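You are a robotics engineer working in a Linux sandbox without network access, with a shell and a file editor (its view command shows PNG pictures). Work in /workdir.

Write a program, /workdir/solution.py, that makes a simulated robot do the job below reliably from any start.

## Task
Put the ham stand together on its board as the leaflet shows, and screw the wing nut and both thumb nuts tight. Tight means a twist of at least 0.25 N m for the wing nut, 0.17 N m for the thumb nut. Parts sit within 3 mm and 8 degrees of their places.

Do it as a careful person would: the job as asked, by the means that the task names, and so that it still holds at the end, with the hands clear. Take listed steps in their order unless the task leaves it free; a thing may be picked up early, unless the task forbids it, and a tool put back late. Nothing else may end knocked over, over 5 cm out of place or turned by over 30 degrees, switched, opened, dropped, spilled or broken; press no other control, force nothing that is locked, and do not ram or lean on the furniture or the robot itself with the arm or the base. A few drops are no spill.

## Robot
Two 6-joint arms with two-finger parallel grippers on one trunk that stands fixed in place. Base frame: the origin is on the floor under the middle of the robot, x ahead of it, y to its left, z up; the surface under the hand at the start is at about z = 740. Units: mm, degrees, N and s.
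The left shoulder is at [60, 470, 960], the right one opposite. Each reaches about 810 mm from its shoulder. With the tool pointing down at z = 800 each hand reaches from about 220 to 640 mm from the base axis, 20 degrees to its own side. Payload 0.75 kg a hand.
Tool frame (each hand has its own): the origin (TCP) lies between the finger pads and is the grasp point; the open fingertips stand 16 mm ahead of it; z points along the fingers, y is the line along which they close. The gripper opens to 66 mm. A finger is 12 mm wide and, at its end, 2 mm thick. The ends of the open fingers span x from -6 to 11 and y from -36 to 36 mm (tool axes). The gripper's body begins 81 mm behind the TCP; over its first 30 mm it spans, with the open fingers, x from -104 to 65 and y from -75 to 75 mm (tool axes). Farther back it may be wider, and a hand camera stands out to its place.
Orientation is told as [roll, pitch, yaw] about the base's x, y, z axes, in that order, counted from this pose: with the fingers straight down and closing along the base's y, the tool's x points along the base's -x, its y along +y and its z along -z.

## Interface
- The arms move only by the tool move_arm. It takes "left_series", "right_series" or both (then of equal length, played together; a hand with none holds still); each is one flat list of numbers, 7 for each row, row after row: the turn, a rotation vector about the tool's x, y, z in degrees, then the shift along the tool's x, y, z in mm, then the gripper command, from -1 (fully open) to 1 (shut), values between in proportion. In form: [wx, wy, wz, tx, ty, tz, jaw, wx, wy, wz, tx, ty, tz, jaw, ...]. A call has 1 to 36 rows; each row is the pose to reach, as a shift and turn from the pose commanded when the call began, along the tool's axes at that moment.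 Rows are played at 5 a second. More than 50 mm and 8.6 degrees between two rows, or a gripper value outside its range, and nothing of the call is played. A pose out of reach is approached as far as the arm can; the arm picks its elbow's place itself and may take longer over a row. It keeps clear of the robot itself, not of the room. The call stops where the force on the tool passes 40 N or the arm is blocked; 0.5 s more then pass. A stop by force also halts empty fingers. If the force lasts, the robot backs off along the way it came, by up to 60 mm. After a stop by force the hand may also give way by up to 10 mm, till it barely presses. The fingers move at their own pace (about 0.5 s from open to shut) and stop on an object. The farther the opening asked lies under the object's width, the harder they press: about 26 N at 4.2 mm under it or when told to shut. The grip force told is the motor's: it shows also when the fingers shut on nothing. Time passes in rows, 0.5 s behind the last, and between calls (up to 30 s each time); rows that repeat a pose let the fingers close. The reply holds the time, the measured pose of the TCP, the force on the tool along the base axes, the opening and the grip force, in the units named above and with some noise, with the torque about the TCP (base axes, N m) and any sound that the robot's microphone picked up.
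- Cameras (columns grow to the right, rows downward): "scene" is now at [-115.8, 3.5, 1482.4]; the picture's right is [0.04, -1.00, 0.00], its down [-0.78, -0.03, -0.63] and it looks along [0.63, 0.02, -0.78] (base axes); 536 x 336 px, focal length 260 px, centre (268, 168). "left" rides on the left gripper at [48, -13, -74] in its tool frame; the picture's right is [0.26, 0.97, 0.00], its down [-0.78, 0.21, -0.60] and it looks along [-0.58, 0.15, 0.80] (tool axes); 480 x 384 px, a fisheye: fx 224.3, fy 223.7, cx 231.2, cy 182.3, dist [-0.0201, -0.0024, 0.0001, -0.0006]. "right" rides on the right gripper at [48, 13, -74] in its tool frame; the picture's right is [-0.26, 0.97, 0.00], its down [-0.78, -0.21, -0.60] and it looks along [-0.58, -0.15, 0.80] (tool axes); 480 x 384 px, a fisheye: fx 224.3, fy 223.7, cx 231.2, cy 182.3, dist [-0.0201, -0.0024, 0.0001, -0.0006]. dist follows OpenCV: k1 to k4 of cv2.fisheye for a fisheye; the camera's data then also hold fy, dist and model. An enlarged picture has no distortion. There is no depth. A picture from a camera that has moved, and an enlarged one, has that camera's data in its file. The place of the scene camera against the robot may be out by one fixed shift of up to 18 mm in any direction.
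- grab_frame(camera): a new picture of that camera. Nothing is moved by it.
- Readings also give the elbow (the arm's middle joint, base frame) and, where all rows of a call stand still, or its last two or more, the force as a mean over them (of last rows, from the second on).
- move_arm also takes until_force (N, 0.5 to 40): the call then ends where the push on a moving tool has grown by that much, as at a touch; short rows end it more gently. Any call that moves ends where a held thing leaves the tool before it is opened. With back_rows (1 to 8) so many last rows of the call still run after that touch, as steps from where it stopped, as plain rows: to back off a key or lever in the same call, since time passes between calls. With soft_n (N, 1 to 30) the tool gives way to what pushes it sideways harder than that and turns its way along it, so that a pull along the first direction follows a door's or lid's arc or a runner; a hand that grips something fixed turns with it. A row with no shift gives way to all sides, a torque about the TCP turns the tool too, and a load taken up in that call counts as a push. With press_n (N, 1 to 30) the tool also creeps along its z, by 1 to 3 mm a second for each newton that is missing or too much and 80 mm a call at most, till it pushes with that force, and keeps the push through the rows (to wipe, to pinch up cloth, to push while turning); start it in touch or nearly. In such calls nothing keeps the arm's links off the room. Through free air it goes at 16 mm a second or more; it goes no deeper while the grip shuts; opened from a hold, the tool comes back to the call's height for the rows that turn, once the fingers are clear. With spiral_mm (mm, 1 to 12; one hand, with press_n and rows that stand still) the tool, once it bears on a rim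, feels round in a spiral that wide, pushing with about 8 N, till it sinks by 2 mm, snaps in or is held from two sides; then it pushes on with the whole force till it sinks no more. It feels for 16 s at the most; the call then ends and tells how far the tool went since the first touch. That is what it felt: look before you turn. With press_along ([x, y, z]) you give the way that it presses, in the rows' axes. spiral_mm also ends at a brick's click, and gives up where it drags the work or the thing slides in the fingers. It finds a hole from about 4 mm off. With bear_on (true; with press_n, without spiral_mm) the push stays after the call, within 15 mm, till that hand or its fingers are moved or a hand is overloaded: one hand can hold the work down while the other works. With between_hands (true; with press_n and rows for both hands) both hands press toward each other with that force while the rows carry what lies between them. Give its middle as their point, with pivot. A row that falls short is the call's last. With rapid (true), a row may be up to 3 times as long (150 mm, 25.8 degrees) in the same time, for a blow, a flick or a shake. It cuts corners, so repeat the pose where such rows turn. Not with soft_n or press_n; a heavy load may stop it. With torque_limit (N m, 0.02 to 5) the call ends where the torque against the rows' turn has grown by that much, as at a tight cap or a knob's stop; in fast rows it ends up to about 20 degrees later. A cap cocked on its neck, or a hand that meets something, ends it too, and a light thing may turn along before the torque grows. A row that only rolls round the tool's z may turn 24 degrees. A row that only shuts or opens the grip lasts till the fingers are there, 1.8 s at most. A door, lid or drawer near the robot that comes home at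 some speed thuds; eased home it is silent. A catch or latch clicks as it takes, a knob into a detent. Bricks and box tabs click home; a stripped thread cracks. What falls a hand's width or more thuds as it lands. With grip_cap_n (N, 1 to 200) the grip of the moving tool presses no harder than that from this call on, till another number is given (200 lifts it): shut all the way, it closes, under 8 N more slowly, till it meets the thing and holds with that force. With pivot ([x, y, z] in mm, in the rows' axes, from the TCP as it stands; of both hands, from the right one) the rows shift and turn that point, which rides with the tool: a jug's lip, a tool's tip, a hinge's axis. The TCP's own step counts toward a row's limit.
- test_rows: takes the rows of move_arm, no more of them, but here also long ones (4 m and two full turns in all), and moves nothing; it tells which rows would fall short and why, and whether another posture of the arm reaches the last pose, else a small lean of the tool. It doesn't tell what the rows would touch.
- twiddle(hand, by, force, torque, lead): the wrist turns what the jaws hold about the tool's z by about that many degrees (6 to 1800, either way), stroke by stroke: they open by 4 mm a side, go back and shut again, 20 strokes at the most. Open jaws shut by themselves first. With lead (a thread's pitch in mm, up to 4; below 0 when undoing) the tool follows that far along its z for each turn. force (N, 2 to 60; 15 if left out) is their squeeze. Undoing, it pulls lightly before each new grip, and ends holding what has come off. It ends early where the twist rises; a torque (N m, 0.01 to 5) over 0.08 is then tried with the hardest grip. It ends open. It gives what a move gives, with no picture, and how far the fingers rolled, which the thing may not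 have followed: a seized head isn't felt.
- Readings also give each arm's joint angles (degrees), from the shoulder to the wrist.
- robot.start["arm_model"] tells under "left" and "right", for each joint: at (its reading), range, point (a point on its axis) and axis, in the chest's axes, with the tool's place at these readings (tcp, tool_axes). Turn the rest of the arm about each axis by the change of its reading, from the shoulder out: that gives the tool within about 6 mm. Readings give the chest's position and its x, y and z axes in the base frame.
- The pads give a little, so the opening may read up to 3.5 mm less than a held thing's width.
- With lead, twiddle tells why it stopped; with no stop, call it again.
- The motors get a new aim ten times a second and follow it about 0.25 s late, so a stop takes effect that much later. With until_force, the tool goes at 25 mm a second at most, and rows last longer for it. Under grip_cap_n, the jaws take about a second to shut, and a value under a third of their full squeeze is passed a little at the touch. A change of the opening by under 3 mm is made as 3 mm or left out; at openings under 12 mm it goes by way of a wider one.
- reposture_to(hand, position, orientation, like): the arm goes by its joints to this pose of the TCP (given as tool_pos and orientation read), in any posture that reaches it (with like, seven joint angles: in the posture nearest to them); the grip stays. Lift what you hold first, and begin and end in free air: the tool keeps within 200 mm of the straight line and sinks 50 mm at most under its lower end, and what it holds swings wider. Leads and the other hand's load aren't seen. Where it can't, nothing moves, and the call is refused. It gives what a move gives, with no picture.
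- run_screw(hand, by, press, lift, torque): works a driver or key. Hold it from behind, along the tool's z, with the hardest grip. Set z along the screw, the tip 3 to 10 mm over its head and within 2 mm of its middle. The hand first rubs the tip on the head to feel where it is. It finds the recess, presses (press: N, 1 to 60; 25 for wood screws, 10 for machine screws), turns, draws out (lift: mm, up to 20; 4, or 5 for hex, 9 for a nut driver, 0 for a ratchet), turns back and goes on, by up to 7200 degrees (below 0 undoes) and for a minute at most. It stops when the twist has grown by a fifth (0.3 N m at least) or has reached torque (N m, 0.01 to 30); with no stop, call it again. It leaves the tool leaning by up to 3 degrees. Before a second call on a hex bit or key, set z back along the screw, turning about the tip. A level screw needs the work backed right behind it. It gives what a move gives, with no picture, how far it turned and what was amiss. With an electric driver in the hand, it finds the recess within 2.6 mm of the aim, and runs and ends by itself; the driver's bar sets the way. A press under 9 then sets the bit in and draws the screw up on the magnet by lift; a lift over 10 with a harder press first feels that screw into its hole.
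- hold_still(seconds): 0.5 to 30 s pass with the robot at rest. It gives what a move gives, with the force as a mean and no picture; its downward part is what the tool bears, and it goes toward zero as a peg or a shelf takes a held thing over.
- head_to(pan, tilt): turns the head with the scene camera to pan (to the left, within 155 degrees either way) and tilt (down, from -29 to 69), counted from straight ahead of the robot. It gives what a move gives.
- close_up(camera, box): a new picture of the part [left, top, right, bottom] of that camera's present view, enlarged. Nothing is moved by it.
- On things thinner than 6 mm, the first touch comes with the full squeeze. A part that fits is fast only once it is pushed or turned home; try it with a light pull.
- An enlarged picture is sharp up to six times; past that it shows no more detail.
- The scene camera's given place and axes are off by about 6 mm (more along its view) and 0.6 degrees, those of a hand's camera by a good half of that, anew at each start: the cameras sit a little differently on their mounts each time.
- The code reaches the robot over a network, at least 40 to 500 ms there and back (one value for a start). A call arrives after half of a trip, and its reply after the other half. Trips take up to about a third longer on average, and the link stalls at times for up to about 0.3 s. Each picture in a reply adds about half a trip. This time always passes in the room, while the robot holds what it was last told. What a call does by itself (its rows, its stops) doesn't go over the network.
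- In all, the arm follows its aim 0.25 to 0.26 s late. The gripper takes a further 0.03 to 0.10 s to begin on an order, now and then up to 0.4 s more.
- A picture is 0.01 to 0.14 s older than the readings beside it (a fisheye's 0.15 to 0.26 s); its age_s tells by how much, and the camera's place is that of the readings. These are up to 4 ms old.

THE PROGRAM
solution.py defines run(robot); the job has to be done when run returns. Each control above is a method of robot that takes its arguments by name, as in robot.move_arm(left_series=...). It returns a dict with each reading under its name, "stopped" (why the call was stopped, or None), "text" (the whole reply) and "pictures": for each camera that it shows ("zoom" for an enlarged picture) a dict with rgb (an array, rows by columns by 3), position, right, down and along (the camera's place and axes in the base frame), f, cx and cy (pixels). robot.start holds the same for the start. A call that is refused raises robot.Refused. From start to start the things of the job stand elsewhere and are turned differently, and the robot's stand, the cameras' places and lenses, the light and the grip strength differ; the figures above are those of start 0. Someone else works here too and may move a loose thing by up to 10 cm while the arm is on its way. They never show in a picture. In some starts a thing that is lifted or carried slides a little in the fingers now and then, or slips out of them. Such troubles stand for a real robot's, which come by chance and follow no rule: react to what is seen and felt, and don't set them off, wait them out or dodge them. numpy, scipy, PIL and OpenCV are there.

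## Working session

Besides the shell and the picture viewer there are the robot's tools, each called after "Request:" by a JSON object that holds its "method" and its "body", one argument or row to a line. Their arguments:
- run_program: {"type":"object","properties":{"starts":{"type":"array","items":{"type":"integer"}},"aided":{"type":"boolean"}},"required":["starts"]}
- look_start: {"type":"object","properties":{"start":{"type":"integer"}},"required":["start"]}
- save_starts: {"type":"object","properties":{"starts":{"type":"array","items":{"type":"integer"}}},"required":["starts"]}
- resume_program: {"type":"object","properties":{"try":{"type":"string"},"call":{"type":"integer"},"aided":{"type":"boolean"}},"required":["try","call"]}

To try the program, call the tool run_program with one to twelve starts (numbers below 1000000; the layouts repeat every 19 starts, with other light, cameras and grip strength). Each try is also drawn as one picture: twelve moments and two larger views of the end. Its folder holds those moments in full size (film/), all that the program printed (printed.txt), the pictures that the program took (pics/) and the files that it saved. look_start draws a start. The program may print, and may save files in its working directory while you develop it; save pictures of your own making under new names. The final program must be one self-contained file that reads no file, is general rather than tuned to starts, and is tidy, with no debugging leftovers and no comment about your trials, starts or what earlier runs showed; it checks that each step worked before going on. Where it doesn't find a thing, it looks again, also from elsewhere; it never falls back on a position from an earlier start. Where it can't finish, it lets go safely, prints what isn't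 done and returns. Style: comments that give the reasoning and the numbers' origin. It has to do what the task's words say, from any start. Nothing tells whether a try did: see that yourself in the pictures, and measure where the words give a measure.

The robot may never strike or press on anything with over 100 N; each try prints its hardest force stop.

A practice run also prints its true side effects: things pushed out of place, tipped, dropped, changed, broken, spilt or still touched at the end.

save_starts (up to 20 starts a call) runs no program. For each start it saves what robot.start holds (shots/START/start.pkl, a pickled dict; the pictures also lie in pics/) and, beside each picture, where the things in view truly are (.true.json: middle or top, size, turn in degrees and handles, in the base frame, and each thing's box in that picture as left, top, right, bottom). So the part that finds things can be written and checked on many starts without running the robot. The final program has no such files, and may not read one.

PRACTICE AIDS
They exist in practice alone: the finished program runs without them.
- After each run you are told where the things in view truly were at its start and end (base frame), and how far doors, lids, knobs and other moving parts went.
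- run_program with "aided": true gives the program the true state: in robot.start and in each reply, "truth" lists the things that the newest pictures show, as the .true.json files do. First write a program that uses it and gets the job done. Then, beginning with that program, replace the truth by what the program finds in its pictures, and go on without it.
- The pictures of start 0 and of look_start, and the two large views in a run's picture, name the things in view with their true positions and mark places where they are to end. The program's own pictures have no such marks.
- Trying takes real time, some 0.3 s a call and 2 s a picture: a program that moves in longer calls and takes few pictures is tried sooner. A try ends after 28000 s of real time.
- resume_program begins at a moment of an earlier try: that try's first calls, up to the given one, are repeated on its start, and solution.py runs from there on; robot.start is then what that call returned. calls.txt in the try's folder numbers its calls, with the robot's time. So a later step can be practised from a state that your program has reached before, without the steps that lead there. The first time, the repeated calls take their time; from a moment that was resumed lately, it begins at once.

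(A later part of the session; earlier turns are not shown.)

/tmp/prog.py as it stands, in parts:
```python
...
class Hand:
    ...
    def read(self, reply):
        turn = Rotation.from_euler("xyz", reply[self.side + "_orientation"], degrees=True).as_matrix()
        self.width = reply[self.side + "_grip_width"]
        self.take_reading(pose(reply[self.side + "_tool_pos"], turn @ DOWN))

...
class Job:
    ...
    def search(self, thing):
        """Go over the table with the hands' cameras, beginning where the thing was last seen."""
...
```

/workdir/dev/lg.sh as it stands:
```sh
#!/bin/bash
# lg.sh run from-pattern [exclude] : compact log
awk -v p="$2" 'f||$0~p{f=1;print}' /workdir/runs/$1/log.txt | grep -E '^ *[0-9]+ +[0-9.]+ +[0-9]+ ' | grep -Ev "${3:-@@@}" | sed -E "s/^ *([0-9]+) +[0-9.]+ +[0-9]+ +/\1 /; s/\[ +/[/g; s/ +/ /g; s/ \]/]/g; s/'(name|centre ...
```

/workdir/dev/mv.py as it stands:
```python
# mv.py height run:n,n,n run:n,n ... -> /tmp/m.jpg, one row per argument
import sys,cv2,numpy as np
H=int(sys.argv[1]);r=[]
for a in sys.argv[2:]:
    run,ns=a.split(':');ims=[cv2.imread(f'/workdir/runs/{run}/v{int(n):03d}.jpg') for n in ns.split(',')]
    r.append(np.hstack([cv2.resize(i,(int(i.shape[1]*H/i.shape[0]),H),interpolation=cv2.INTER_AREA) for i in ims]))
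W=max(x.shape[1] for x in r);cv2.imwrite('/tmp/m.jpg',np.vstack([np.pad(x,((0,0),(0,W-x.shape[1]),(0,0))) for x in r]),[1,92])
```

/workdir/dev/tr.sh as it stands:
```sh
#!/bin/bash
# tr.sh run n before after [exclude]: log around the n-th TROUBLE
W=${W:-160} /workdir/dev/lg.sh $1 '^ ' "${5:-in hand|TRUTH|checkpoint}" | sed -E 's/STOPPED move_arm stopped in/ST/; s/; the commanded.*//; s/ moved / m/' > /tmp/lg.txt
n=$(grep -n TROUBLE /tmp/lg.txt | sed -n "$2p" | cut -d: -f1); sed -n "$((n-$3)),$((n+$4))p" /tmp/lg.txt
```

```bash
cd /workdir
python3 - <<'EOF'
import re,glob,collections
import numpy as np
S=collections.defaultdict(list)
for f in sorted(glob.glob('runs/023_*/log.txt')):
    L=open(f).read().splitlines();out=[]
    for i,l in enumerate(L):
        if 'in hand' in l:
            m=re.search(r'v\d+ (\w+) ([\d.]+) ([a-z ]+):\d+:[\d.]+ moved \[ *([\d.]+) +([\d.]+)',L[i-1])
            if m:
                S[m[3]].append(float(m[2]))
                if float(m[4])>2 or float(m[5])>3: out.append(f"{l.split()[0]}:{m[3][:5]} s{m[2]} {m[4]}mm {m[5]}d")
    print(f[9:16],out)
for k,v in S.items(): print(k,len(v),np.percentile(v,[0,10,50,90]).round(2))
EOF
for s in 38 39 45; do W=130 dev/lg.sh 023_start$s 'fetch yoke' 'arrive|travel|TRUTH' | grep -E -m14 'yoke' | grep -E 'grasp|in hand|line up|entered|down|fitted|right [0-9.]+ yoke' | tr '\n' ';' | cut -c1-900; echo; done
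```

```text
start38 ['567:thumb s1.00 2.42mm 0.41d', '676:yoke s0.84 4.38mm 3.91d']
start39 ['179:uprig s0.63 21.57mm 3.99d', '184:uprig s0.67 2.92mm 0.67d', '355:clamp s0.81 1.34mm 3.32d', '377:clamp s0.89 1.09mm 3.66d']
start40 []
start42 ['512:yoke s0.56 12.62mm 7.74d']
start45 ['250:wing  s0.69 6.11mm 9.07d', '400:thumb s1.00 2.98mm 0.22d', '499:yoke s0.87 5.04mm 4.67d']
start50 []
start51 ['190:uprig s0.68 20.23mm 10.08d']
start52 ['255:uprig s0.62 9.15mm 2.46d']
clamp bar 35 [0.76 0.8  0.91 0.94]
cradle 43 [0.73 0.76 0.83 0.94]
dish 47 [0.8  0.87 0.9  0.97]
upright 56 [0.56 0.62 0.9  0.95]
arm 38 [0.77 0.84 0.9  0.95]
wing nut 18 [0.69 0.76 0.85 0.9 ]
thumb nut 55 [0.93 0.95 0.99 1.  ]
yoke 17 [0.56 0.79 0.85 0.87]
649 v251 right 0.69 yoke:182:0.69 moved [2.39 0.5];651 v252 right 0.73 yoke:189:0.73 moved [0.64 0.12];654 v253 right 0.79 yoke:111:0.79 moved [0.68 0.07];654 grasp yoke miss [0.5 -0.75 -1.35] 0.66;657 v254 right 0.87 yoke:110:0.87 moved [1.59 0.67];659 v255 right 0.87 yoke:110:0.87 moved [0.19 0.14];660 line up yoke [5.84 0.01 1.28] miss 6.40 doubt 0.59;665 v258 right 0.88 yoke:110:0.88 moved [0.27 0.13];666 line up yoke [-0.45 -1.07 1.8] miss 1.43 doubt 0.50;671 v261 right 0.87 yoke:109:0.87 moved [0.14 0.07];

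474 v181 right 0.87 yoke:162:0.87 moved [4.88 0.34];476 v182 right 0.84 yoke:171:0.84 moved [0.77 0.05];479 v183 right 0.83 yoke:113:0.83 moved [0.9 0.11];482 v184 right 0.86 yoke:112:0.86 moved [0.1 0.09];482 grasp yoke miss [-0.42 0.42 -0.09] 0.12;485 v185 right 0.85 yoke:109:0.85 moved [0.82 0.75];487 v186 right 0.86 yoke:110:0.86 moved [0.44 0.17];488 line up yoke [5.04 -0.54 2.32] miss 5.41 doubt 0.55;493 v189 right 0.84 yoke:109:0.84 moved [0.23 0.16];494 line up yoke [0.74 0.92 2.88] miss 1.24 doubt 0.48;499 v192 right 0.87 yoke:110:0.87 moved [0.18 0.13];

475 v176 right 0.78 yoke:208:0.78 moved [2.53 0.24];477 v177 right 0.87 yoke:224:0.87 moved [1.74 0.26];481 v178 right 0.76 yoke:110:0.76 moved [0.46 0.22];481 grasp yoke miss [-0.85 -0.29 -0.52] 0.36;484 v179 right 0.78 yoke:99:0.78 moved [1.01 0.6];486 v180 right 0.85 yoke:99:0.85 moved [0.15 0.1];487 line up yoke [5.47 0.43 3.49] miss 5.87 doubt 0.64;491 v183 right 0.87 yoke:97:0.87 moved [0.28 0.19];492 line up yoke [-0.81 0.37 2.87] miss 0.93 doubt 0.53;494 v186 right 0.85 yoke:97:0.85 moved [0.12 0.1];
```

```bash
cd /workdir; wc -l dev/*.py
```

```text
   167 dev/a_geom.py
   140 dev/b_shapes.py
     9 dev/build.py
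   285 dev/c_vision.py
   214 dev/d_table.py
    24 dev/dims.py
   306 dev/e_hand.py
     4 dev/ed.py
   257 dev/f_plan.py
    51 dev/fitd.py
   175 dev/g_layout.py
    91 dev/h_eyes.py
   495 dev/i_job.py
    15 dev/kin.py
     7 dev/mv.py
     9 dev/off.py
    14 dev/s_drag.py
    25 dev/s_fric.py
     4 dev/script.py
    69 dev/shapes_d.py
    12 dev/surv.py
    32 dev/t1.py
    35 dev/t10.py
    60 dev/t11.py
    10 dev/t12.py
    56 dev/t13.py
    18 dev/t14.py
    14 dev/t15.py
    17 dev/t16.py
     9 dev/t17.py
    21 dev/t2.py
     7 dev/t3.py
    15 dev/t4.py
    20 dev/t5.py
    25 dev/t6.py
    44 dev/t7.py
    20 dev/t8.py
    13 dev/t9.py
     5 dev/vs.py
    29 dev/x0.py
     7 dev/x1.py
    18 dev/x2.py
   134 dev/z_dev.py
  2982 total
```

```bash
cd /workdir/dev; cat a_geom.py b_shapes.py
```

```text
import collections
import contextlib
import copy
import functools
import itertools

import cv2
import numpy as np
from scipy.sparse.csgraph import dijkstra
from scipy.spatial import ConvexHull
from scipy.spatial.transform import Rotation

DEG = np.pi / 180
UP = np.array([0.0, 0.0, 1.0])
TABLE_Z = 740.0


# ---------------------------------------------------------------------------
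# Poses: 4 x 4 matrices, mm and radians
# ---------------------------------------------------------------------------
def pose(p=(0, 0, 0), R=None):
    T = np.eye(4)
    T[:3, 3] = p
    if R is not None:
        T[:3, :3] = R
    return T


def rot(vector):
    return cv2.Rodrigues(np.asarray(vector, float))[0]


def rotvec(R):
    return Rotation.from_matrix(R[:3, :3]).as_rotvec()


def flat(x=0.0, y=0.0, z=0.0, yaw=0.0):
    """The pose of something that stands upright."""
    return pose((x, y, z), rot(UP * yaw))


def inv(T):
    return pose(-T[:3, :3].T @ T[:3, 3], T[:3, :3].T)


def carry(T, points):
    return np.asarray(points, float) @ T[:3, :3].T + T[:3, 3]


def shifted(T, by):
    return pose(by) @ T


def yaw_of(T):
    return np.arctan2(T[1, 0], T[0, 0])


def tilt_of(T):
    return np.arccos(np.clip(T[2, 2], -1, 1))


def wrap(angle, period=2 * np.pi):
    return (angle + period / 2) % period - period / 2


def norm(v):
    return np.linalg.norm(v, axis=-1)


def adjoint(T):
    """Takes a small motion (shift, turn) in the axes of T to the base frame."""
    A = np.zeros((6, 6))
    A[:3, :3] = A[3:, 3:] = T[:3, :3]
    A[:3, 3:] = np.cross(T[:3, 3], T[:3, :3].T).T
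    return A


def spread(xy, z, tilt, yaw):
    """Six standard deviations of a pose, given in mm and degrees."""
    return np.array([xy, xy, z, tilt * DEG, tilt * DEG, yaw * DEG])


# ---------------------------------------------------------------------------
# Shapes: convex solids (they hide and they collide) and the edges a camera sees
# ---------------------------------------------------------------------------
class Shape:
    """Each edge carries a slack: how far, in mm, it may show off its drawn place."""

    def __init__(self):
        self.solids, self.corners = [], []
        self.lines, self.circles, self.mantles = [], [], []

    def solid(self, points, slack=None):
        """The hull of these points; with a slack, its creases are edges too."""
        points = np.array(points, float)
        hull = ConvexHull(points)
        self.solids.append(np.unique(hull.equations.round(4), axis=0))
        self.corners.append(points[hull.vertices])
        if slack:
            for i, near in enumerate(hull.neighbors):
                for k, j in enumerate(near):
                    if i < j and hull.equations[i, :3] @ hull.equations[j, :3] < 0.98:
                        self.line(*points[np.delete(hull.simplices[i], k)], slack)

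    def box(self, xs, ys, zs, slack=None):
        self.solid(list(itertools.product(xs, ys, zs)), slack)

    def line(self, a, b, slack=0.1):
        self.lines.append([*a, *b, slack])

    def rectangle(self, xs, ys, z, slack=0.1):
        for x in xs:
            self.line((x, ys[0], z), (x, ys[1], z), slack)
        for y in ys:
            self.line((xs[0], y, z), (xs[1], y, z), slack)

    def circle(self, x, y, z, r, slack=0.1):
        self.circles.append((x, y, z, r, slack))

    def post(self, x, y, zs, rs, slack=0.15):
        """An upright cylinder or cone; its outline depends on the viewpoint."""
        rs = np.broadcast_to(rs, 2)
        self.solid([(x + r * np.cos(a), y + r * np.sin(a), z)
                    for z, r in zip(zs, rs) for a in np.arange(12) * np.pi / 6])
        if slack:
            self.mantles.append((x, y, *zs, *rs, slack))

    def edges(self, eye, step):
        """Points on the edges as seen from eye: place, direction, slack."""
        lines = list(self.lines)
        for x, y, z0, z1, r0, r1, slack in self.mantles:
            d = eye - (x, y, z0)
            lean = (r0 + (r1 - r0) * d[2] / (z1 - z0)) / np.hypot(d[0], d[1])
            for side in (-1, 1) if abs(lean) < 0.9 else ():
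                a = np.arctan2(d[1], d[0]) + side * np.arccos(lean)
                c, s = np.cos(a), np.sin(a)
                lines.append([x + r0 * c, y + r0 * s, z0, x + r1 * c, y + r1 * s, z1, slack])
        rows = [np.zeros((0, 7))]
        for line in np.array(lines):
            a, d = line[:3], line[3:6] - line[:3]
            n = int(round(norm(d) / (step * max(1.0, 2 * line[6]))))
            if n:
                t = (np.arange(n)[:, None] + 0.5) / n
                rows.append(np.c_[a + t * d, np.tile([*d / norm(d), line[6]], (n, 1))])
        for x, y, z, r, slack in self.circles:
            n = max(8, int(9 * r / step))
            a = np.arange(n) * 2 * np.pi / n
            c, s, one = np.cos(a), np.sin(a), np.ones(n)
            rows.append(np.c_[x + r * c, y + r * s, z * one, -s, c, 0 * one, slack * one])
        rows = np.vstack(rows)
        return rows[:, :3], rows[:, 3:6], rows[:, 6]

    def hides(self, eye, points, grown):
        """Which lines of sight pass through the solids, each grown by so many mm."""
        hidden = np.zeros(len(points), bool)
        for planes in self.solids:
            start = planes[:, :3] @ eye + planes[:, 3] - grown
            rate = (points - eye) @ planes[:, :3].T
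            t = -start / np.where(abs(rate) < 1e-9, 1e-9, rate)
            enter = np.where(rate <= -1e-9, t, 0).max(1)
            leave = np.where(rate > -1e-9, t, 1).min(1)
            hidden |= enter < np.minimum(leave, 1)
        return hidden

    def distance(self, points):
        """A lower bound of each point's distance from the solids."""
        return np.min([(points @ s[:, :3].T + s[:, 3]).max(1) for s in self.solids], axis=0)


# The parts, in mm, as measured in enlarged pictures. Each has its origin in the
# middle of its underside, z up. All holes are 1 to 1.3 mm wider in radius than
# their pins, except those of the nuts; the pins' tips are tapered by 1 to 1.5 mm.
BOARD_TOP, ROD_TOP = 30.0, 208.0
ROD_X, SOCKET_X, RING_X, GAP_X, PINS_X = -165.0, -80.0, -10.0, 62.0, 150.0
TRAY_FLOOR = 6.0


def board_shape():
    s = Shape()
    s.box((-219.5, 219.5), (-74.5, 74.5), (2, BOARD_TOP - 0.5), slack=1.0)
    for wall, slack in ((0, 0.1), (2.1, 0.3)):
        s.rectangle((ROD_X - 29.75 + wall, ROD_X + 29.75 - wall), (wall - 24.8, 24.8 - wall), BOARD_TOP + 11, slack)
    for r in (26.1, 31):
        s.circle(RING_X, 0, BOARD_TOP + 6.5, r)
    for x in (PINS_X - 35, PINS_X + 35):
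        s.post(x, 0, (BOARD_TOP, BOARD_TOP + 13.7), 3.9)
        s.circle(x, 0, BOARD_TOP + 15.7, 2.45)
    s.post(ROD_X, 0, (BOARD_TOP, ROD_TOP - 3), 3.9)
    s.circle(ROD_X, 0, ROD_TOP, 2.9)
    return s


def cradle_shape():
    s = Shape()
    s.box((-47, 47), (-12.1, 12.1), (0, 10), slack=0.1)
    for k in (-1, 1):
        s.circle(35 * k, 0, 10, 5)
        profile = ((12.1, 9.8), (45.1, 39.5), (47, 36.8), (14, 7.1))
        s.solid([(x, k * y, z) for x in (-22, 22) for y, z in profile], slack=0.15)
    return s


def dish_shape():
    s = Shape()
    s.post(0, 0, (0, 20), (24, 29))
    for z, r, slack in ((20, 29, 0.1), (20, 26.4, 0.1), (0, 24, 0.4)):
        s.circle(0, 0, z, r, slack)
    return s


def upright_shape():
    s = Shape()
    s.box((-25, 25), (-20, 20), (0, 140), slack=0.15)
    s.circle(0, 0, 140, 5.25)
    for x in (-16, 16):
        s.post(x, 0, (140, 150), 4)
        s.circle(x, 0, 152, 2.5)
    return s


def arm_shape():
    s = Shape()
    s.box((-90, 90), (-20, 20), (0, 20), slack=0.1)
    for x, r in ((-31, 4.6), (-15, 5.1), (1, 4.6)):
        s.circle(x, 0, 20, r)
    s.rectangle((62, 78), (-8, 8), 20, slack=0.3)
    return s


def wing_nut_shape():
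    s = Shape()
    s.post(0, 0, (0, 12), 8.5)
    for z, r, slack in ((12, 8.5, 0.1), (12, 4.3, 0.1), (0, 8.5, 0.4)):
        s.circle(0, 0, z, r, slack)
    profile = ((7, 12), (14, 20), (20.5, 16), (20.5, 9), (16, 5), (7, 3))
    for k in (-1, 1):
        s.solid([(k * x, y, z) for y in (-1.6, 1.6) for x, z in profile], slack=0.4)
    return s


def yoke_shape():
    s = Shape()
    s.box((-6, 6), (-6, 6), (0, 18))
    s.box((-7.6, 7.6), (-42, 42), (18, 26), slack=0.4)
    for y in (-36, 36):
        s.post(0, y, (26, 80), 5.5)
        s.circle(0, y, 80, 5.5)
        s.post(0, y, (80, 102), 3)
        s.circle(0, y, 104, 2.05)
    return s


def bar_shape():
    s = Shape()
    s.box((-48, 48), (-10, 10), (0, 12), slack=0.15)
    for x in (-36, 36):
        s.circle(x, 0, 12, 4.1)
    return s


def thumb_nut_shape():
    s = Shape()
    s.post(0, 0, (0, 12), 12, slack=0.3)
    for z, r, slack in ((12, 12, 0.2), (12, 3.2, 0.1), (0, 12, 0.4)):
        s.circle(0, 0, z, r, slack)
    return s


def tray_shape():
    s = Shape()
    s.box((-119, 119), (-99, 99), (0, TRAY_FLOOR))
    for k in (-1, 1):
        s.box((114 * k, 120 * k), (-100, 100), (0, 12))
        s.box((-120, 120), (94 * k, 100 * k), (0, 12))
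    s.rectangle((-118, 118), (-98, 98), 12, slack=1.5)
    return s


class Kind:
    """What a part looks like. period: the turn after which it looks the same.
    tint: its colour at the probes against the table's, see View.tints."""

    def __init__(self, name, shape, period, probes, tint, tint_spread=(0.35, 0.07, 0.09)):
        self.name, self.shape, self.period = name, shape, period * DEG
        self.probes, self.tint, self.tint_spread = np.array(probes, float), tint, tint_spread
        corners = np.vstack(shape.corners)
        self.radius, self.height = norm(corners[:, :2]).max(), corners[:, 2].max()


def ring_of(r, z):
    return [(r * np.cos(a), r * np.sin(a), z) for a in np.arange(6) * np.pi / 3]


METAL = (0.45, 0.09, 0.1)   # bare metal mirrors its surroundings, so its tint varies more
TRAY = Kind("tray", tray_shape(), 180, list(itertools.product((-105, 0, 105), (-85, 85), [6])), (0.1, -0.29, -0.2))
BOARD = Kind("board", board_shape(), 360, list(itertools.product((-205, -80, 70, 205), (-60, 60), [BOARD_TOP])),
             (-0.22, 0.15, 0.16))
CRADLE = Kind("cradle", cradle_shape(), 180, [(-20, 0, 10), (0, 0, 10), (20, 0, 10), (0, 30, 26), (0, -30, 26)],
              (-0.5, -0.08, -0.24), METAL)
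DISH = Kind("dish", dish_shape(), 0, ring_of(15, 20), (-0.66, 0.41, 0.08))
UPRIGHT = Kind("upright", upright_shape(), 180, [(0, 0, z) for z in (20, 50, 80, 110)], (-1.2, 0.14, 0.05))
ARM = Kind("arm", arm_shape(), 360, list(itertools.product((-75, -20, 45), (-12, 12), [20])), (-0.34, 0.16, 0.19))
WING_NUT = Kind("wing nut", wing_nut_shape(), 180, ring_of(6.4, 12), (-0.2, -0.18, -0.25), METAL)
YOKE = Kind("yoke", yoke_shape(), 180, list(itertools.product([0], (-36, 36), (40, 65))), (-0.19, -0.18, -0.14), METAL)
BAR = Kind("clamp bar", bar_shape(), 180, [(x, 0, 12) for x in (-24, -8, 8, 24)], (-0.85, -0.16, -0.32))
THUMB_NUT = Kind("thumb nut", thumb_nut_shape(), 0, ring_of(7.5, 12), (-0.88, 0.15, 0.92), (0.55, 0.12, 0.3))
HOLDER = flat(-75, 25, 8)   # where the yoke's foot stands on its tray
```

```bash
cd /workdir/dev; cat c_vision.py d_table.py
```

```text
# ---------------------------------------------------------------------------
# Belief: one Gaussian over small corrections to all poses (a Kalman filter).
# Cameras, arms and parts are all off by more than the holes allow; what counts
# is their relative pose, which the shared covariance keeps exact.
# ---------------------------------------------------------------------------
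class Belief:
    def __init__(self):
        self.cov = np.zeros((0, 0))
        self.members = []

    def enrol(self, member, sigma):
        first = len(self.cov)
        self.cov = np.pad(self.cov, (0, len(sigma)))
        member.belief, member.at = self, np.arange(first, len(self.cov))
        self.cov[member.at, member.at] = np.square(sigma)
        self.members.append(member)

    def save(self):
        return [m.value for m in self.members], self.cov.copy()

    def restore(self, saved, change=None):
        self.cov = saved[1].copy()
        for member, value in zip(self.members, saved[0]):
            member.value = value
            if change is not None:
                member.nudge(change[member.at])

    def fade(self, at, keep, sigma):
        """These states keep only a share of what was known and gain fresh doubt."""
        scale = np.ones(len(self.cov))
        scale[at] = keep
        self.cov *= np.outer(scale, scale)
        self.cov[at, at] += np.square(sigma)

    def measure(self, rows, misses, sigma):
        """A linear measurement: rows @ correction should equal misses."""
        gain = self.cov @ rows.T @ np.linalg.inv(rows @ self.cov @ rows.T + np.diag(np.square(sigma)))
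        self.restore(self.save(), gain @ misses)
        self.cov = self.cov - gain @ rows @ self.cov


class Frame:
    """A pose in the belief, given in its parent's axes (no parent: the base)."""
    veil = -0.25    # if it has a shape, that hides just what it covers

    def __init__(self, belief, value, sigma, parent=None):
        self.value, self.parent = value, parent
        belief.enrol(self, sigma)

    def nudge(self, d):
        self.value = self.value @ pose(d[:3], rot(d[3:]))

    @property
    def T(self):
        return self.parent.T @ self.value if self.parent else self.value

    def jacobian(self):
        """The frame's small motion in the base frame for each state."""
        J = self.parent.jacobian() if self.parent else np.zeros((6, len(self.belief.cov)))
        J[:, self.at] += adjoint(self.T)
        return J

    def loosen(self, sigma, about=None):
        """Add doubt along the frame's own axes, or those of a pose in its parent."""
        A = np.eye(6) if about is None else adjoint(inv(self.value) @ about)
        self.belief.cov[np.ix_(self.at, self.at)] += A * np.square(sigma) @ A.T

    def doubt(self, other, point):
        """The largest standard deviation of a point of this frame against another frame."""
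        J = np.c_[np.eye(3), np.cross(point, np.eye(3))] @ (self.jacobian() - other.jacobian())
        return np.sqrt(max(0.0, np.linalg.eigvalsh(J @ self.belief.cov @ J.T)[-1]))

    def put(self, T, sigma, parent=None):
        """Forget the old pose: the frame is about at T in this parent."""
        self.value, self.parent = T, parent
        self.belief.fade(self.at, 0.0, sigma)

    def turn(self, yaw):
        """Turn the frame's own axes about z."""
        self.value = self.value @ flat(yaw=yaw)
        A = np.eye(len(self.belief.cov))
        A[np.ix_(self.at, self.at)] = adjoint(flat(yaw=-yaw))
        self.belief.cov = A @ self.belief.cov @ A.T

    def ride(self, parent):
        """Stay where it is, but go with another parent from now on."""
        T, J = self.T, self.jacobian()
        self.value, self.parent = (inv(parent.T) @ T if parent else T), parent
        A = np.eye(len(self.belief.cov))
        A[self.at] = adjoint(inv(T)) @ (J - parent.jacobian() if parent else J)
        self.belief.cov = A @ self.belief.cov @ A.T


# ---------------------------------------------------------------------------
# Pictures, and fitting the shapes' edges to them
# ---------------------------------------------------------------------------
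BINS = 8            # edge directions told apart in the coarse search
HALF_EDGE = 0.035   # brightness step per pixel, relative, that counts as half an edge


def camera_pose(picture):
    R = np.c_[picture["right"], picture["down"], picture["along"]]
    return pose(picture["position"], Rotation.from_matrix(R).as_matrix())


class View:
    """A picture with its lens and the Frame of the camera that took it."""

    def __init__(self, picture, camera):
        self.camera = camera
        self.f = np.array([picture["f"], picture.get("fy", picture["f"])])
        self.centre = np.array([picture["cx"], picture["cy"]]) - 0.5
        self.fisheye = picture["dist"] if picture.get("model") == "fisheye" else None
        self.rgb = cv2.GaussianBlur(picture["rgb"].astype(np.float32), (0, 0), 0.8)
        self.size = np.array(self.rgb.shape[1::-1])
        self.responses = {}

    def pixels(self, points):
        """Points in the camera's axes to columns and rows."""
        xy, z = points[..., :2], points[..., 2:]
        if self.fisheye is None:
            return self.centre + self.f * xy / np.maximum(z, 1.0)
        r = norm(xy)[..., None] + 1e-9
        angle = np.minimum(np.arctan2(r, z), 1.5)
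        bent = angle * (1 + sum(k * angle ** (2 * i + 2) for i, k in enumerate(self.fisheye)))
        return self.centre + self.f * bent * xy / r

    def project(self, points):
        return self.pixels(carry(inv(self.camera.T), points))

    def contains(self, uv, margin=4):
        inside = ((uv > margin) & (uv < self.size - 1 - margin)).all(-1)
        if self.fisheye is not None:    # the lens's circle ends at about one radian
            inside &= norm((uv - self.centre) / self.f) < 0.98
        return inside

    def colour(self, uv):
        grid = uv.reshape(len(uv), -1, 2).astype(np.float32)
        found = cv2.remap(self.rgb, grid, None, cv2.INTER_LINEAR, borderMode=cv2.BORDER_REPLICATE)
        return found.reshape(*uv.shape[:-1], 3)

    def response(self, reach):
        """For each direction, how well an edge shows within reach pixels, 0 to 1."""
        if 0 not in self.responses:
            gx, gy = (cv2.Sobel(self.rgb, cv2.CV_32F, *d, scale=1 / 8) for d in ((1, 0), (0, 1)))
            xx, yy, xy = (cv2.blur((a * b).sum(2), (3, 3)) for a, b in ((gx, gx), (gy, gy), (gx, gy)))
            step = np.sqrt(np.hypot(xx - yy, 2 * xy)) / (self.rgb.mean(2) + 25)
            angle = 0.5 * np.arctan2(2 * xy, xx - yy)
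            self.responses[0] = np.array([
                step ** 2 / (step ** 2 + (1.5 * HALF_EDGE) ** 2) * np.cos(angle - np.float32(b * np.pi / BINS)) ** 8
                for b in range(BINS)])
        if reach not in self.responses:
            disc = cv2.getStructuringElement(cv2.MORPH_ELLIPSE, (2 * reach + 1,) * 2)
            self.responses[reach] = np.array([
                cv2.blur(cv2.dilate(r, disc), (reach | 1,) * 2) for r in self.responses[0]])
        return self.responses[reach]

    def score(self, uv, normals, reach):
        """The edge response under points (..., n, 2), for each point."""
        bins = np.round(np.arctan2(normals[:, 1], normals[:, 0]) * BINS / np.pi).astype(int) % BINS
        u, v = np.moveaxis(np.clip(np.round(uv), 0, self.size - 1).astype(int), -1, 0)
        return self.response(reach)[bins, v, u]

    def crossings(self, uv, normals, reach):
        """Edges met along each normal: their offsets and their strengths, 0 to 1."""
        t = np.arange(-reach - 2, reach + 3)
        along = normals[:, None, ::-1] * (1, -1)
        line = uv[:, None] + t[:, None] * normals[:, None]
        profile = sum(self.colour(line + s * along) for s in (-1.5, 0, 1.5)) / 3
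        slope = norm(profile[:, 2:] - profile[:, :-2]) / 2
        a, b, c = slope[:, :-2], slope[:, 1:-1], slope[:, 2:]
        peak = (b > a) & (b >= c)
        offset = t[2:-2] + np.where(peak, 0.5 * (a - c) / np.minimum(a - 2 * b + c, -1e-6), 0)
        step = b / (profile[:, 2:-2].mean(2) + 25)
        return offset, peak * step ** 3 / (step ** 3 + HALF_EDGE ** 3)


class Sighting:
    """The edge points of one thing that one view should show."""

    def __init__(self, view, thing, blockers):
        self.view, self.thing = view, thing
        eye = view.camera.T[:3, 3]
        own_eye = carry(inv(thing.T), eye)
        per_mm = view.f[0] / norm(own_eye - np.vstack(thing.shape.corners).mean(0))
        points, tangents, slack = thing.shape.edges(own_eye, max(0.7, 6 / per_mm))
        shown = np.flatnonzero(view.contains(view.project(carry(thing.T, points))))
        for other in blockers:
            to_other = inv(other.T)
            grown = -0.25 if other is thing else other.veil
            shown = shown[~other.shape.hides(carry(to_other, eye), carry(to_other @ thing.T, points[shown]), grown)]
        self.points, self.tangents = points[shown], tangents[shown]
        self.noise = np.hypot(0.4, slack[shown] * per_mm)
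        self.support = 0.0

    def linearise(self):
        """Pixels, edge normals, and how the pixels go with the states."""
        T, camera = self.thing.T, self.view.camera.T
        world = carry(T, self.points)
        seen = carry(inv(camera), world)
        self.uv = self.view.pixels(seen)
        by_shift = np.stack([(self.view.pixels(seen + 0.01 * axis) - self.uv) / 0.01 for axis in camera[:3, :3]], 2)
        along = np.einsum("nij,nj->ni", by_shift, self.tangents @ T[:3, :3].T)
        self.normals = along[:, ::-1] * (1, -1) / (norm(along)[:, None] + 1e-9)
        self.by_twist = np.concatenate([by_shift, np.cross(world[:, None], by_shift)], 2)
        self.twist = self.thing.jacobian() - self.view.camera.jacobian()


def search_edges(belief, sightings, beam=12):
    """Coarse to fine, try corrections along the belief's most doubtful directions.

    Returns the best correction and how many pixels it may still be off."""
    scale = np.sqrt(abs(np.diag(belief.cov))) + 1e-6
    values, vectors = np.linalg.eigh(belief.cov / np.outer(scale, scale))
    root = scale[:, None] * vectors * np.sqrt(np.maximum(values, 0))
    some = [slice(None, None, max(1, len(s.uv) // 120)) for s in sightings]
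    flows = [s.by_twist[k] @ (s.twist @ root) for s, k in zip(sightings, some)]
    stack = np.concatenate(flows).reshape(-1, len(root))
    _, size, modes = np.linalg.svd(stack, full_matrices=False)
    size = size[:5] / np.sqrt(len(stack) / 2)       # pixels per standard deviation
    count = max(1, int((size > 1.0).sum()))
    size, modes = size[:count], modes[:count]
    flows = [(f @ modes.T).astype(np.float32) for f in flows]

    def axes(reach, limit):
        steps = [np.arange(-n, n + 1) for n in np.minimum(np.round(3.3 * size / (1.5 * reach)), limit)]
        return [s * 1.5 * reach / px for s, px in zip(steps, size)]

    reach = 2
    while np.prod([len(a) for a in axes(reach, 99)]) > 8000:
        reach *= 2
    tried = np.array(list(itertools.product(*axes(reach, 99))), np.float32)
    while True:
        total = sum(s.view.score(s.uv[k] + np.tensordot(tried, f, (1, 2)), s.normals[k], reach).sum(1)
                    for s, k, f in zip(sightings, some, flows))
        merit = total / (len(stack) / 2) - 0.003 * (tried ** 2).sum(1)
        tried = tried[np.argsort(-merit)[:beam]]
        if reach == 1:
            return root @ modes.T @ tried[0]
        reach //= 2
        around = np.array(list(itertools.product(*axes(reach, 1))), np.float32)
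        tried = np.unique((tried[:, None] + around).reshape(-1, count).round(4), axis=0)


def fit_edges(belief, views, things, blockers):
    """Update the belief from the views. Returns the sightings, each with its
    support: the share of its edge points at which the picture shows an edge."""
    def sight():
        found = [Sighting(v, t, blockers) for v in views for t in things]
        found = [s for s in found if len(s.points) >= 8]
        for s in found:
            s.linearise()
        return found

    prior, sightings = belief.save(), sight()
    if not sightings:
        return []
    change = search_edges(belief, sightings)
    eye, posterior = np.eye(len(change)), prior[1]
    for k, blur in enumerate((4, 3, 2.2, 1.6, 1.2, 0.9, 0.6, 0.5, 0.5)):
        belief.restore(prior, change)
        if k in (0, 4):
            sightings = sight()
        information, pull = 0 * eye, 0 * change
        for s in sightings:
            s.linearise()
            width = np.hypot(s.noise, blur)[:, None]
            offset, strength = s.view.crossings(s.uv, s.normals, int(min(14, 3 * width.max())))
            match = strength * np.exp(-0.5 * (offset / width) ** 2)
            total = match.sum(1) + 1e-9
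            miss = (match * offset).sum(1) / total
            # Neighbouring points share their errors, so many count no more than 40.
            weight = total / (total + 0.3) / width[:, 0] ** 2 * min(1.0, 40 / len(miss))
            rows = np.einsum("ni,nij->nj", s.normals, s.by_twist)
            information += s.twist.T @ (rows.T * weight) @ rows @ s.twist
            pull += s.twist.T @ (rows.T @ (weight * miss))
            s.matched = np.minimum(1.0, 1.5 * match.max(1))
            s.support = s.matched.mean()
        posterior = np.linalg.solve(eye + prior[1] @ information, prior[1])
        change = posterior @ (pull + information @ change)
    belief.restore(prior, change)
    belief.cov = (posterior + posterior.T) / 2
    return sightings


# ---------------------------------------------------------------------------
# The things on the table, and finding them
# ---------------------------------------------------------------------------
TABLE_AREA = (190, 700), (-660, 700)    # x and y: what the two hands can reach of it


class Thing(Frame):
    def __init__(self, belief, kind):
        super().__init__(belief, flat(), np.zeros(6))
        self.kind, self.shape, self.name = kind, kind.shape, kind.name
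        self.found = False

    @property
    def middle(self):
        return carry(self.T, UP * min(self.kind.height, 60) / 2)


class Body:
    """Something that only hides or is in the way."""

    def __init__(self, T, shape, veil=0.0):
        self.T, self.shape, self.veil = T, shape, veil


def stitch(whole, tiles):
    """One large picture from enlarged ones, each brought to the exposure of the whole view."""
    def mapping(p, f, cx, cy):
        k = f / p["f"]
        return np.array([[k, 0, cx - 0.5 - k * (p["cx"] - 0.5)], [0, k, cy - 0.5 - k * (p["cy"] - 0.5)]])

    f = min(p["f"] for p in tiles)
    first = np.min([-np.array([p["cx"], p["cy"]]) * f / p["f"] for p in tiles], axis=0)
    last = np.max([(p["rgb"].shape[1::-1] - np.array([p["cx"], p["cy"]])) * f / p["f"] for p in tiles], axis=0)
    size = (last - first).astype(int)
    rgb = np.zeros((size[1], size[0], 3), np.float32)
    for p in tiles:
        same = cv2.warpAffine(whole["rgb"], mapping(whole, p["f"], p["cx"], p["cy"]), p["rgb"].shape[1::-1],
                              borderMode=cv2.BORDER_REPLICATE)
        matched = (p["rgb"] * same.mean((0, 1)) / p["rgb"].mean((0, 1))).astype(np.float32)
        cv2.warpAffine(matched, mapping(p, f, *-first), tuple(size), rgb, cv2.INTER_LINEAR, cv2.BORDER_TRANSPARENT)
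    return dict(tiles[0], rgb=rgb, f=f, cx=-first[0], cy=-first[1])


def table_grid(step):
    (x0, x1), (y0, y1) = TABLE_AREA
    x, y = np.mgrid[x0:x1:step, y0:y1:step]
    return np.dstack([x, y, np.full(x.shape, TABLE_Z)])


class Table:
    def __init__(self, belief):
        self.belief = belief
        self.board, *self.trays = (Thing(belief, kind) for kind in (BOARD, TRAY, TRAY))
        self.upright, self.arm, self.dish, self.cradle, self.yoke, self.bar, self.wing_nut, *self.nuts = (
            Thing(belief, kind)
            for kind in (UPRIGHT, ARM, DISH, CRADLE, YOKE, BAR, WING_NUT, THUMB_NUT, THUMB_NUT))
        # Large things first: what they cover and hide is then known for the small ones.
        self.bare, self.clutter, self.edge = None, [], TABLE_AREA[0][0]
        self.things = [m for m in belief.members if isinstance(m, Thing)]

    @property
    def known(self):
        return [t for t in self.things if t.found]

    def ground(self, points):
        """The height of what there is to stand on at these places."""
        z = np.full(len(points), TABLE_Z)
        for thing, half, top in [(t, (116, 96), TRAY_FLOOR) for t in self.trays] + [(self.board, (220, 75), BOARD_TOP)]:
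            if thing.found:
                z[(abs(carry(inv(thing.T), points)[:, :2]) < half).all(1)] = TABLE_Z + top
        return z

    def tints(self, view):
        """Brightness, redness and yellowness of each pixel against the table's, as
        logarithms. Light and colour cast cancel out of them."""
        points = table_grid(12).reshape(-1, 3)
        uv = view.project(points[self.ground(points) == TABLE_Z])
        samples = view.colour(uv[view.contains(uv)]) + 5
        wood = samples[samples[:, 0] / samples[:, 2] > 1.4]     # the trays and the floor are greyer
        wood = wood if len(wood) > 20 else samples
        ratio = np.log((view.rgb + 5) / np.median(wood[wood[:, 0] >= np.median(wood[:, 0]) * 0.7], axis=0))
        return np.dstack([ratio.mean(2), ratio[..., 0] - ratio[..., 1], ratio[..., 1] - ratio[..., 2]])

    @staticmethod
    def covered(view, things):
        """The pixels that these things cover."""
        mask = np.zeros(view.size[::-1], np.uint8)
        for thing in things:
            for corners in thing.shape.corners:
                uv = view.project(carry(thing.T, corners))
                cv2.fillConvexPoly(mask, cv2.convexHull(np.clip(uv, -2000, 4000).round().astype(np.int32)), 1)
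        return mask > 0

    def beside_rim(self, points, within):
        near = np.zeros(len(points), bool)
        for tray in self.trays:
            if tray.found:
                near |= abs((abs(carry(inv(tray.T), points)[:, :2]) - (117, 97)).max(1)) < within
        return near

    def candidates(self, view, thing, likeness, step, count=6):
        """Poses at which both the colour and the outline of the thing show."""
        kind, eye = thing.kind, view.camera.T[:3, 3]
        places = table_grid(step).reshape(-1, 3)
        places[:, 2] = self.ground(places) + (HOLDER[2, 3] - TRAY_FLOOR) * (kind is YOKE)
        uv = view.project(places + UP * kind.probes[:, 2].mean())
        keep = view.contains(uv)
        if kind in (TRAY, BOARD):
            keep &= places[:, 2] == TABLE_Z
        if kind.radius < 25:    # a small thing is all edges: plain places can be left out
            keep &= sample(cv2.blur(view.response(0).max(0), (15, 15)), uv) > 0.12
        for other in self.known:
            keep &= other.shape.distance(carry(inv(other.T), places + 7 * UP)) > 0
        places = places[keep]
        stances = [(flat(yaw=yaw), places) for yaw in np.arange(0, kind.period + 1e-6, step / kind.radius)]
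        if kind.radius < 25:    # and it may lean on a tray's rim
            leaning = places[self.beside_rim(places, kind.radius + 3)]
            stances += [(flat(yaw=yaw) @ pose(3 * UP, rot((0, 25 * DEG, 0))), leaning) for yaw in np.arange(24) * 15 * DEG]
        results = []
        for turn, places in stances:
            colour = sample(likeness, view.project(places[:, None] + carry(turn, kind.probes))).mean(1)
            likely = np.flatnonzero(colour > 0.25)
            bands = places[likely, 1] // 250    # within a band the same edges face the camera
            for band in np.unique(bands):
                some = likely[bands == band]
                own_eye = carry(inv(turn), eye - places[some].mean(0))
                points, tangents, _ = kind.shape.edges(own_eye, kind.radius / 8)
                shown = ~kind.shape.hides(own_eye, points, -0.25)
                points, tangents = carry(turn, points[shown]), tangents[shown] @ turn[:3, :3].T
                typical = places[some].mean(0) + points
                along = view.project(typical + tangents) - view.project(typical)
                reach = int(np.clip(0.6 * step * np.median(norm(along)), 1, 10))
                outline = view.score(view.project(places[some, None] + points), along[:, ::-1] * (1, -1), reach)
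                merit = outline.mean(1) * (1 + colour[some])
                results += [(merit[k], shifted(turn, places[some[k]])) for k in np.argsort(-merit)[:12]]
        chosen, ends = [], kind.radius * np.array([(1, 0, 0), (0, 0, 1)])
        for _, T in sorted(results, key=lambda r: -r[0]):
            if len(chosen) < count and all(norm(carry(T, ends) - carry(U, ends)).max() > 2.5 * step for U in chosen):
                chosen.append(T)
        return chosen

    def suppose(self, view, thing, T, step):
        """Let the thing be where the view shows the pose T, give or take a step."""
        askew = thing.kind.radius < 50 and self.beside_rim(T[None, :3, 3], thing.kind.radius + 3)[0]
        turn = step / thing.kind.radius / DEG * bool(thing.kind.period)
        thing.put(T, spread(40, 1.5, 5, turn) if askew else spread(40, 0.4, 0.2, turn))
        across = np.linalg.svd([T[:3, 3] - view.camera.T[:3, 3]])[2][1:]
        twist = thing.jacobian() - view.camera.jacobian()
        self.belief.measure(np.c_[across, np.cross(T[:3, 3], across)] @ twist, np.zeros(2), [0.7 * step] * 2)

    def find(self, view, thing, tints, blockers=()):
        """Search the whole view for a thing; True if it shows there."""
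        thing.found, kind = False, thing.kind
        others = self.known + list(blockers)
        likeness = np.exp(-0.5 * (((tints - kind.tint) / kind.tint_spread) ** 2).sum(2)).astype(np.float32)
        standing = [t for t in others if t not in self.trays and t is not self.board]
        likeness[self.covered(view, standing)] = 0.25
        step = np.clip(kind.radius / 10, 2.5, 12.0)
        before, best = self.belief.save(), (0.0, None)
        for T in self.candidates(view, thing, likeness, step):
            self.suppose(view, thing, T, step)
            for seen in fit_edges(self.belief, [view], [thing], others + [thing]):
                colour = sample(likeness, view.project(carry(thing.T, kind.probes))).mean()
                shown = len(seen.points) / len(Sighting(view, thing, [thing]).points)
                quality = seen.support * min(1.0, 0.6 + 0.8 * colour) * min(1.0, 0.6 + 0.6 * shown)
                best = max(best, (quality, self.belief.save()), key=lambda b: b[0])
            self.belief.restore(before)
        note("find", thing.name, round(best[0], 2), level=2)  # DEV
        if best[0] > 0.55:
            self.belief.restore(best[1])
            thing.found = True
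        return thing.found

    def map_ground(self, view, tints):
        """Where the table is bare, where its near edge is, and what else stands on it."""
        grid = table_grid(5)
        uv = view.project(grid)
        light, red, yellow = np.moveaxis(sample(cv2.blur(tints, (3, 3)), uv), -1, 0)
        wood = (light > -0.55) & (abs(red) < 0.08) & (abs(yellow) < 0.12) & view.contains(uv)
        self.bare = cv2.distanceTransform(np.pad(wood, 1).astype(np.uint8), cv2.DIST_L2, 5)[1:-1, 1:-1] * 5
        middle = abs(grid[0, :, 1]) < 150
        self.edge = grid[int(np.median((wood & (light > -0.3))[:, middle].argmax(0))), 0, 0] + 2
        # Pale things behind the work rise from where they meet the table: behind the board
        # the leaflet (265 high), beside it the wash basket (80 high).
        pale = (yellow < -0.13) & (light > -0.9) & ~sample(self.covered(view, self.known), uv)
        pale = cv2.morphologyEx(pale.astype(np.uint8), cv2.MORPH_OPEN, np.ones((5, 5), np.uint8)) > 0
        pale &= np.cumsum(wood, axis=0) > 8     # with table before it, unlike the floor beside
        wall = Shape()
        for first in range(0, grid.shape[1], 8):
            foot = grid[:, first:first + 8][pale[:, first:first + 8]]
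            if len(foot):
                x, y = foot[:, 0].min(), foot[foot[:, 0] < foot[:, 0].min() + 150, 1]
                height = 270 if abs(y.mean() - self.board.T[1, 3]) < 290 else 82
                wall.box((x - 8, x + 150), (y.min() - 10, y.max() + 10), (TABLE_Z, TABLE_Z + height))
        self.clutter = [Body(np.eye(4), wall)] if wall.solids else []

    def free_places(self, room):
        """Places on the bare table or a tray's floor with so much level room about them."""
        places = table_grid(5)[::3, ::3].reshape(-1, 3)
        places[:, 2] = self.ground(places)
        on_table = (places[:, 2] == TABLE_Z) & (self.bare[::3, ::3].ravel() > room)
        on_tray = (places[:, 2] == TABLE_Z + TRAY_FLOOR) & ~self.beside_rim(places, room + 3)
        return places[on_table | on_tray]

    def is_level(self, points):
        """Whether the ground under all these points is of one height, off the rims and the edge."""
        return np.ptp(self.ground(points)) == 0 and not self.beside_rim(points, 8).any() and points[:, 0].min() > self.edge + 10


def sample(image, uv):
    u, v = np.moveaxis(np.clip(np.round(uv), 0, np.array(image.shape[1::-1]) - 1).astype(int), -1, 0)
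    return image[v, u]
```

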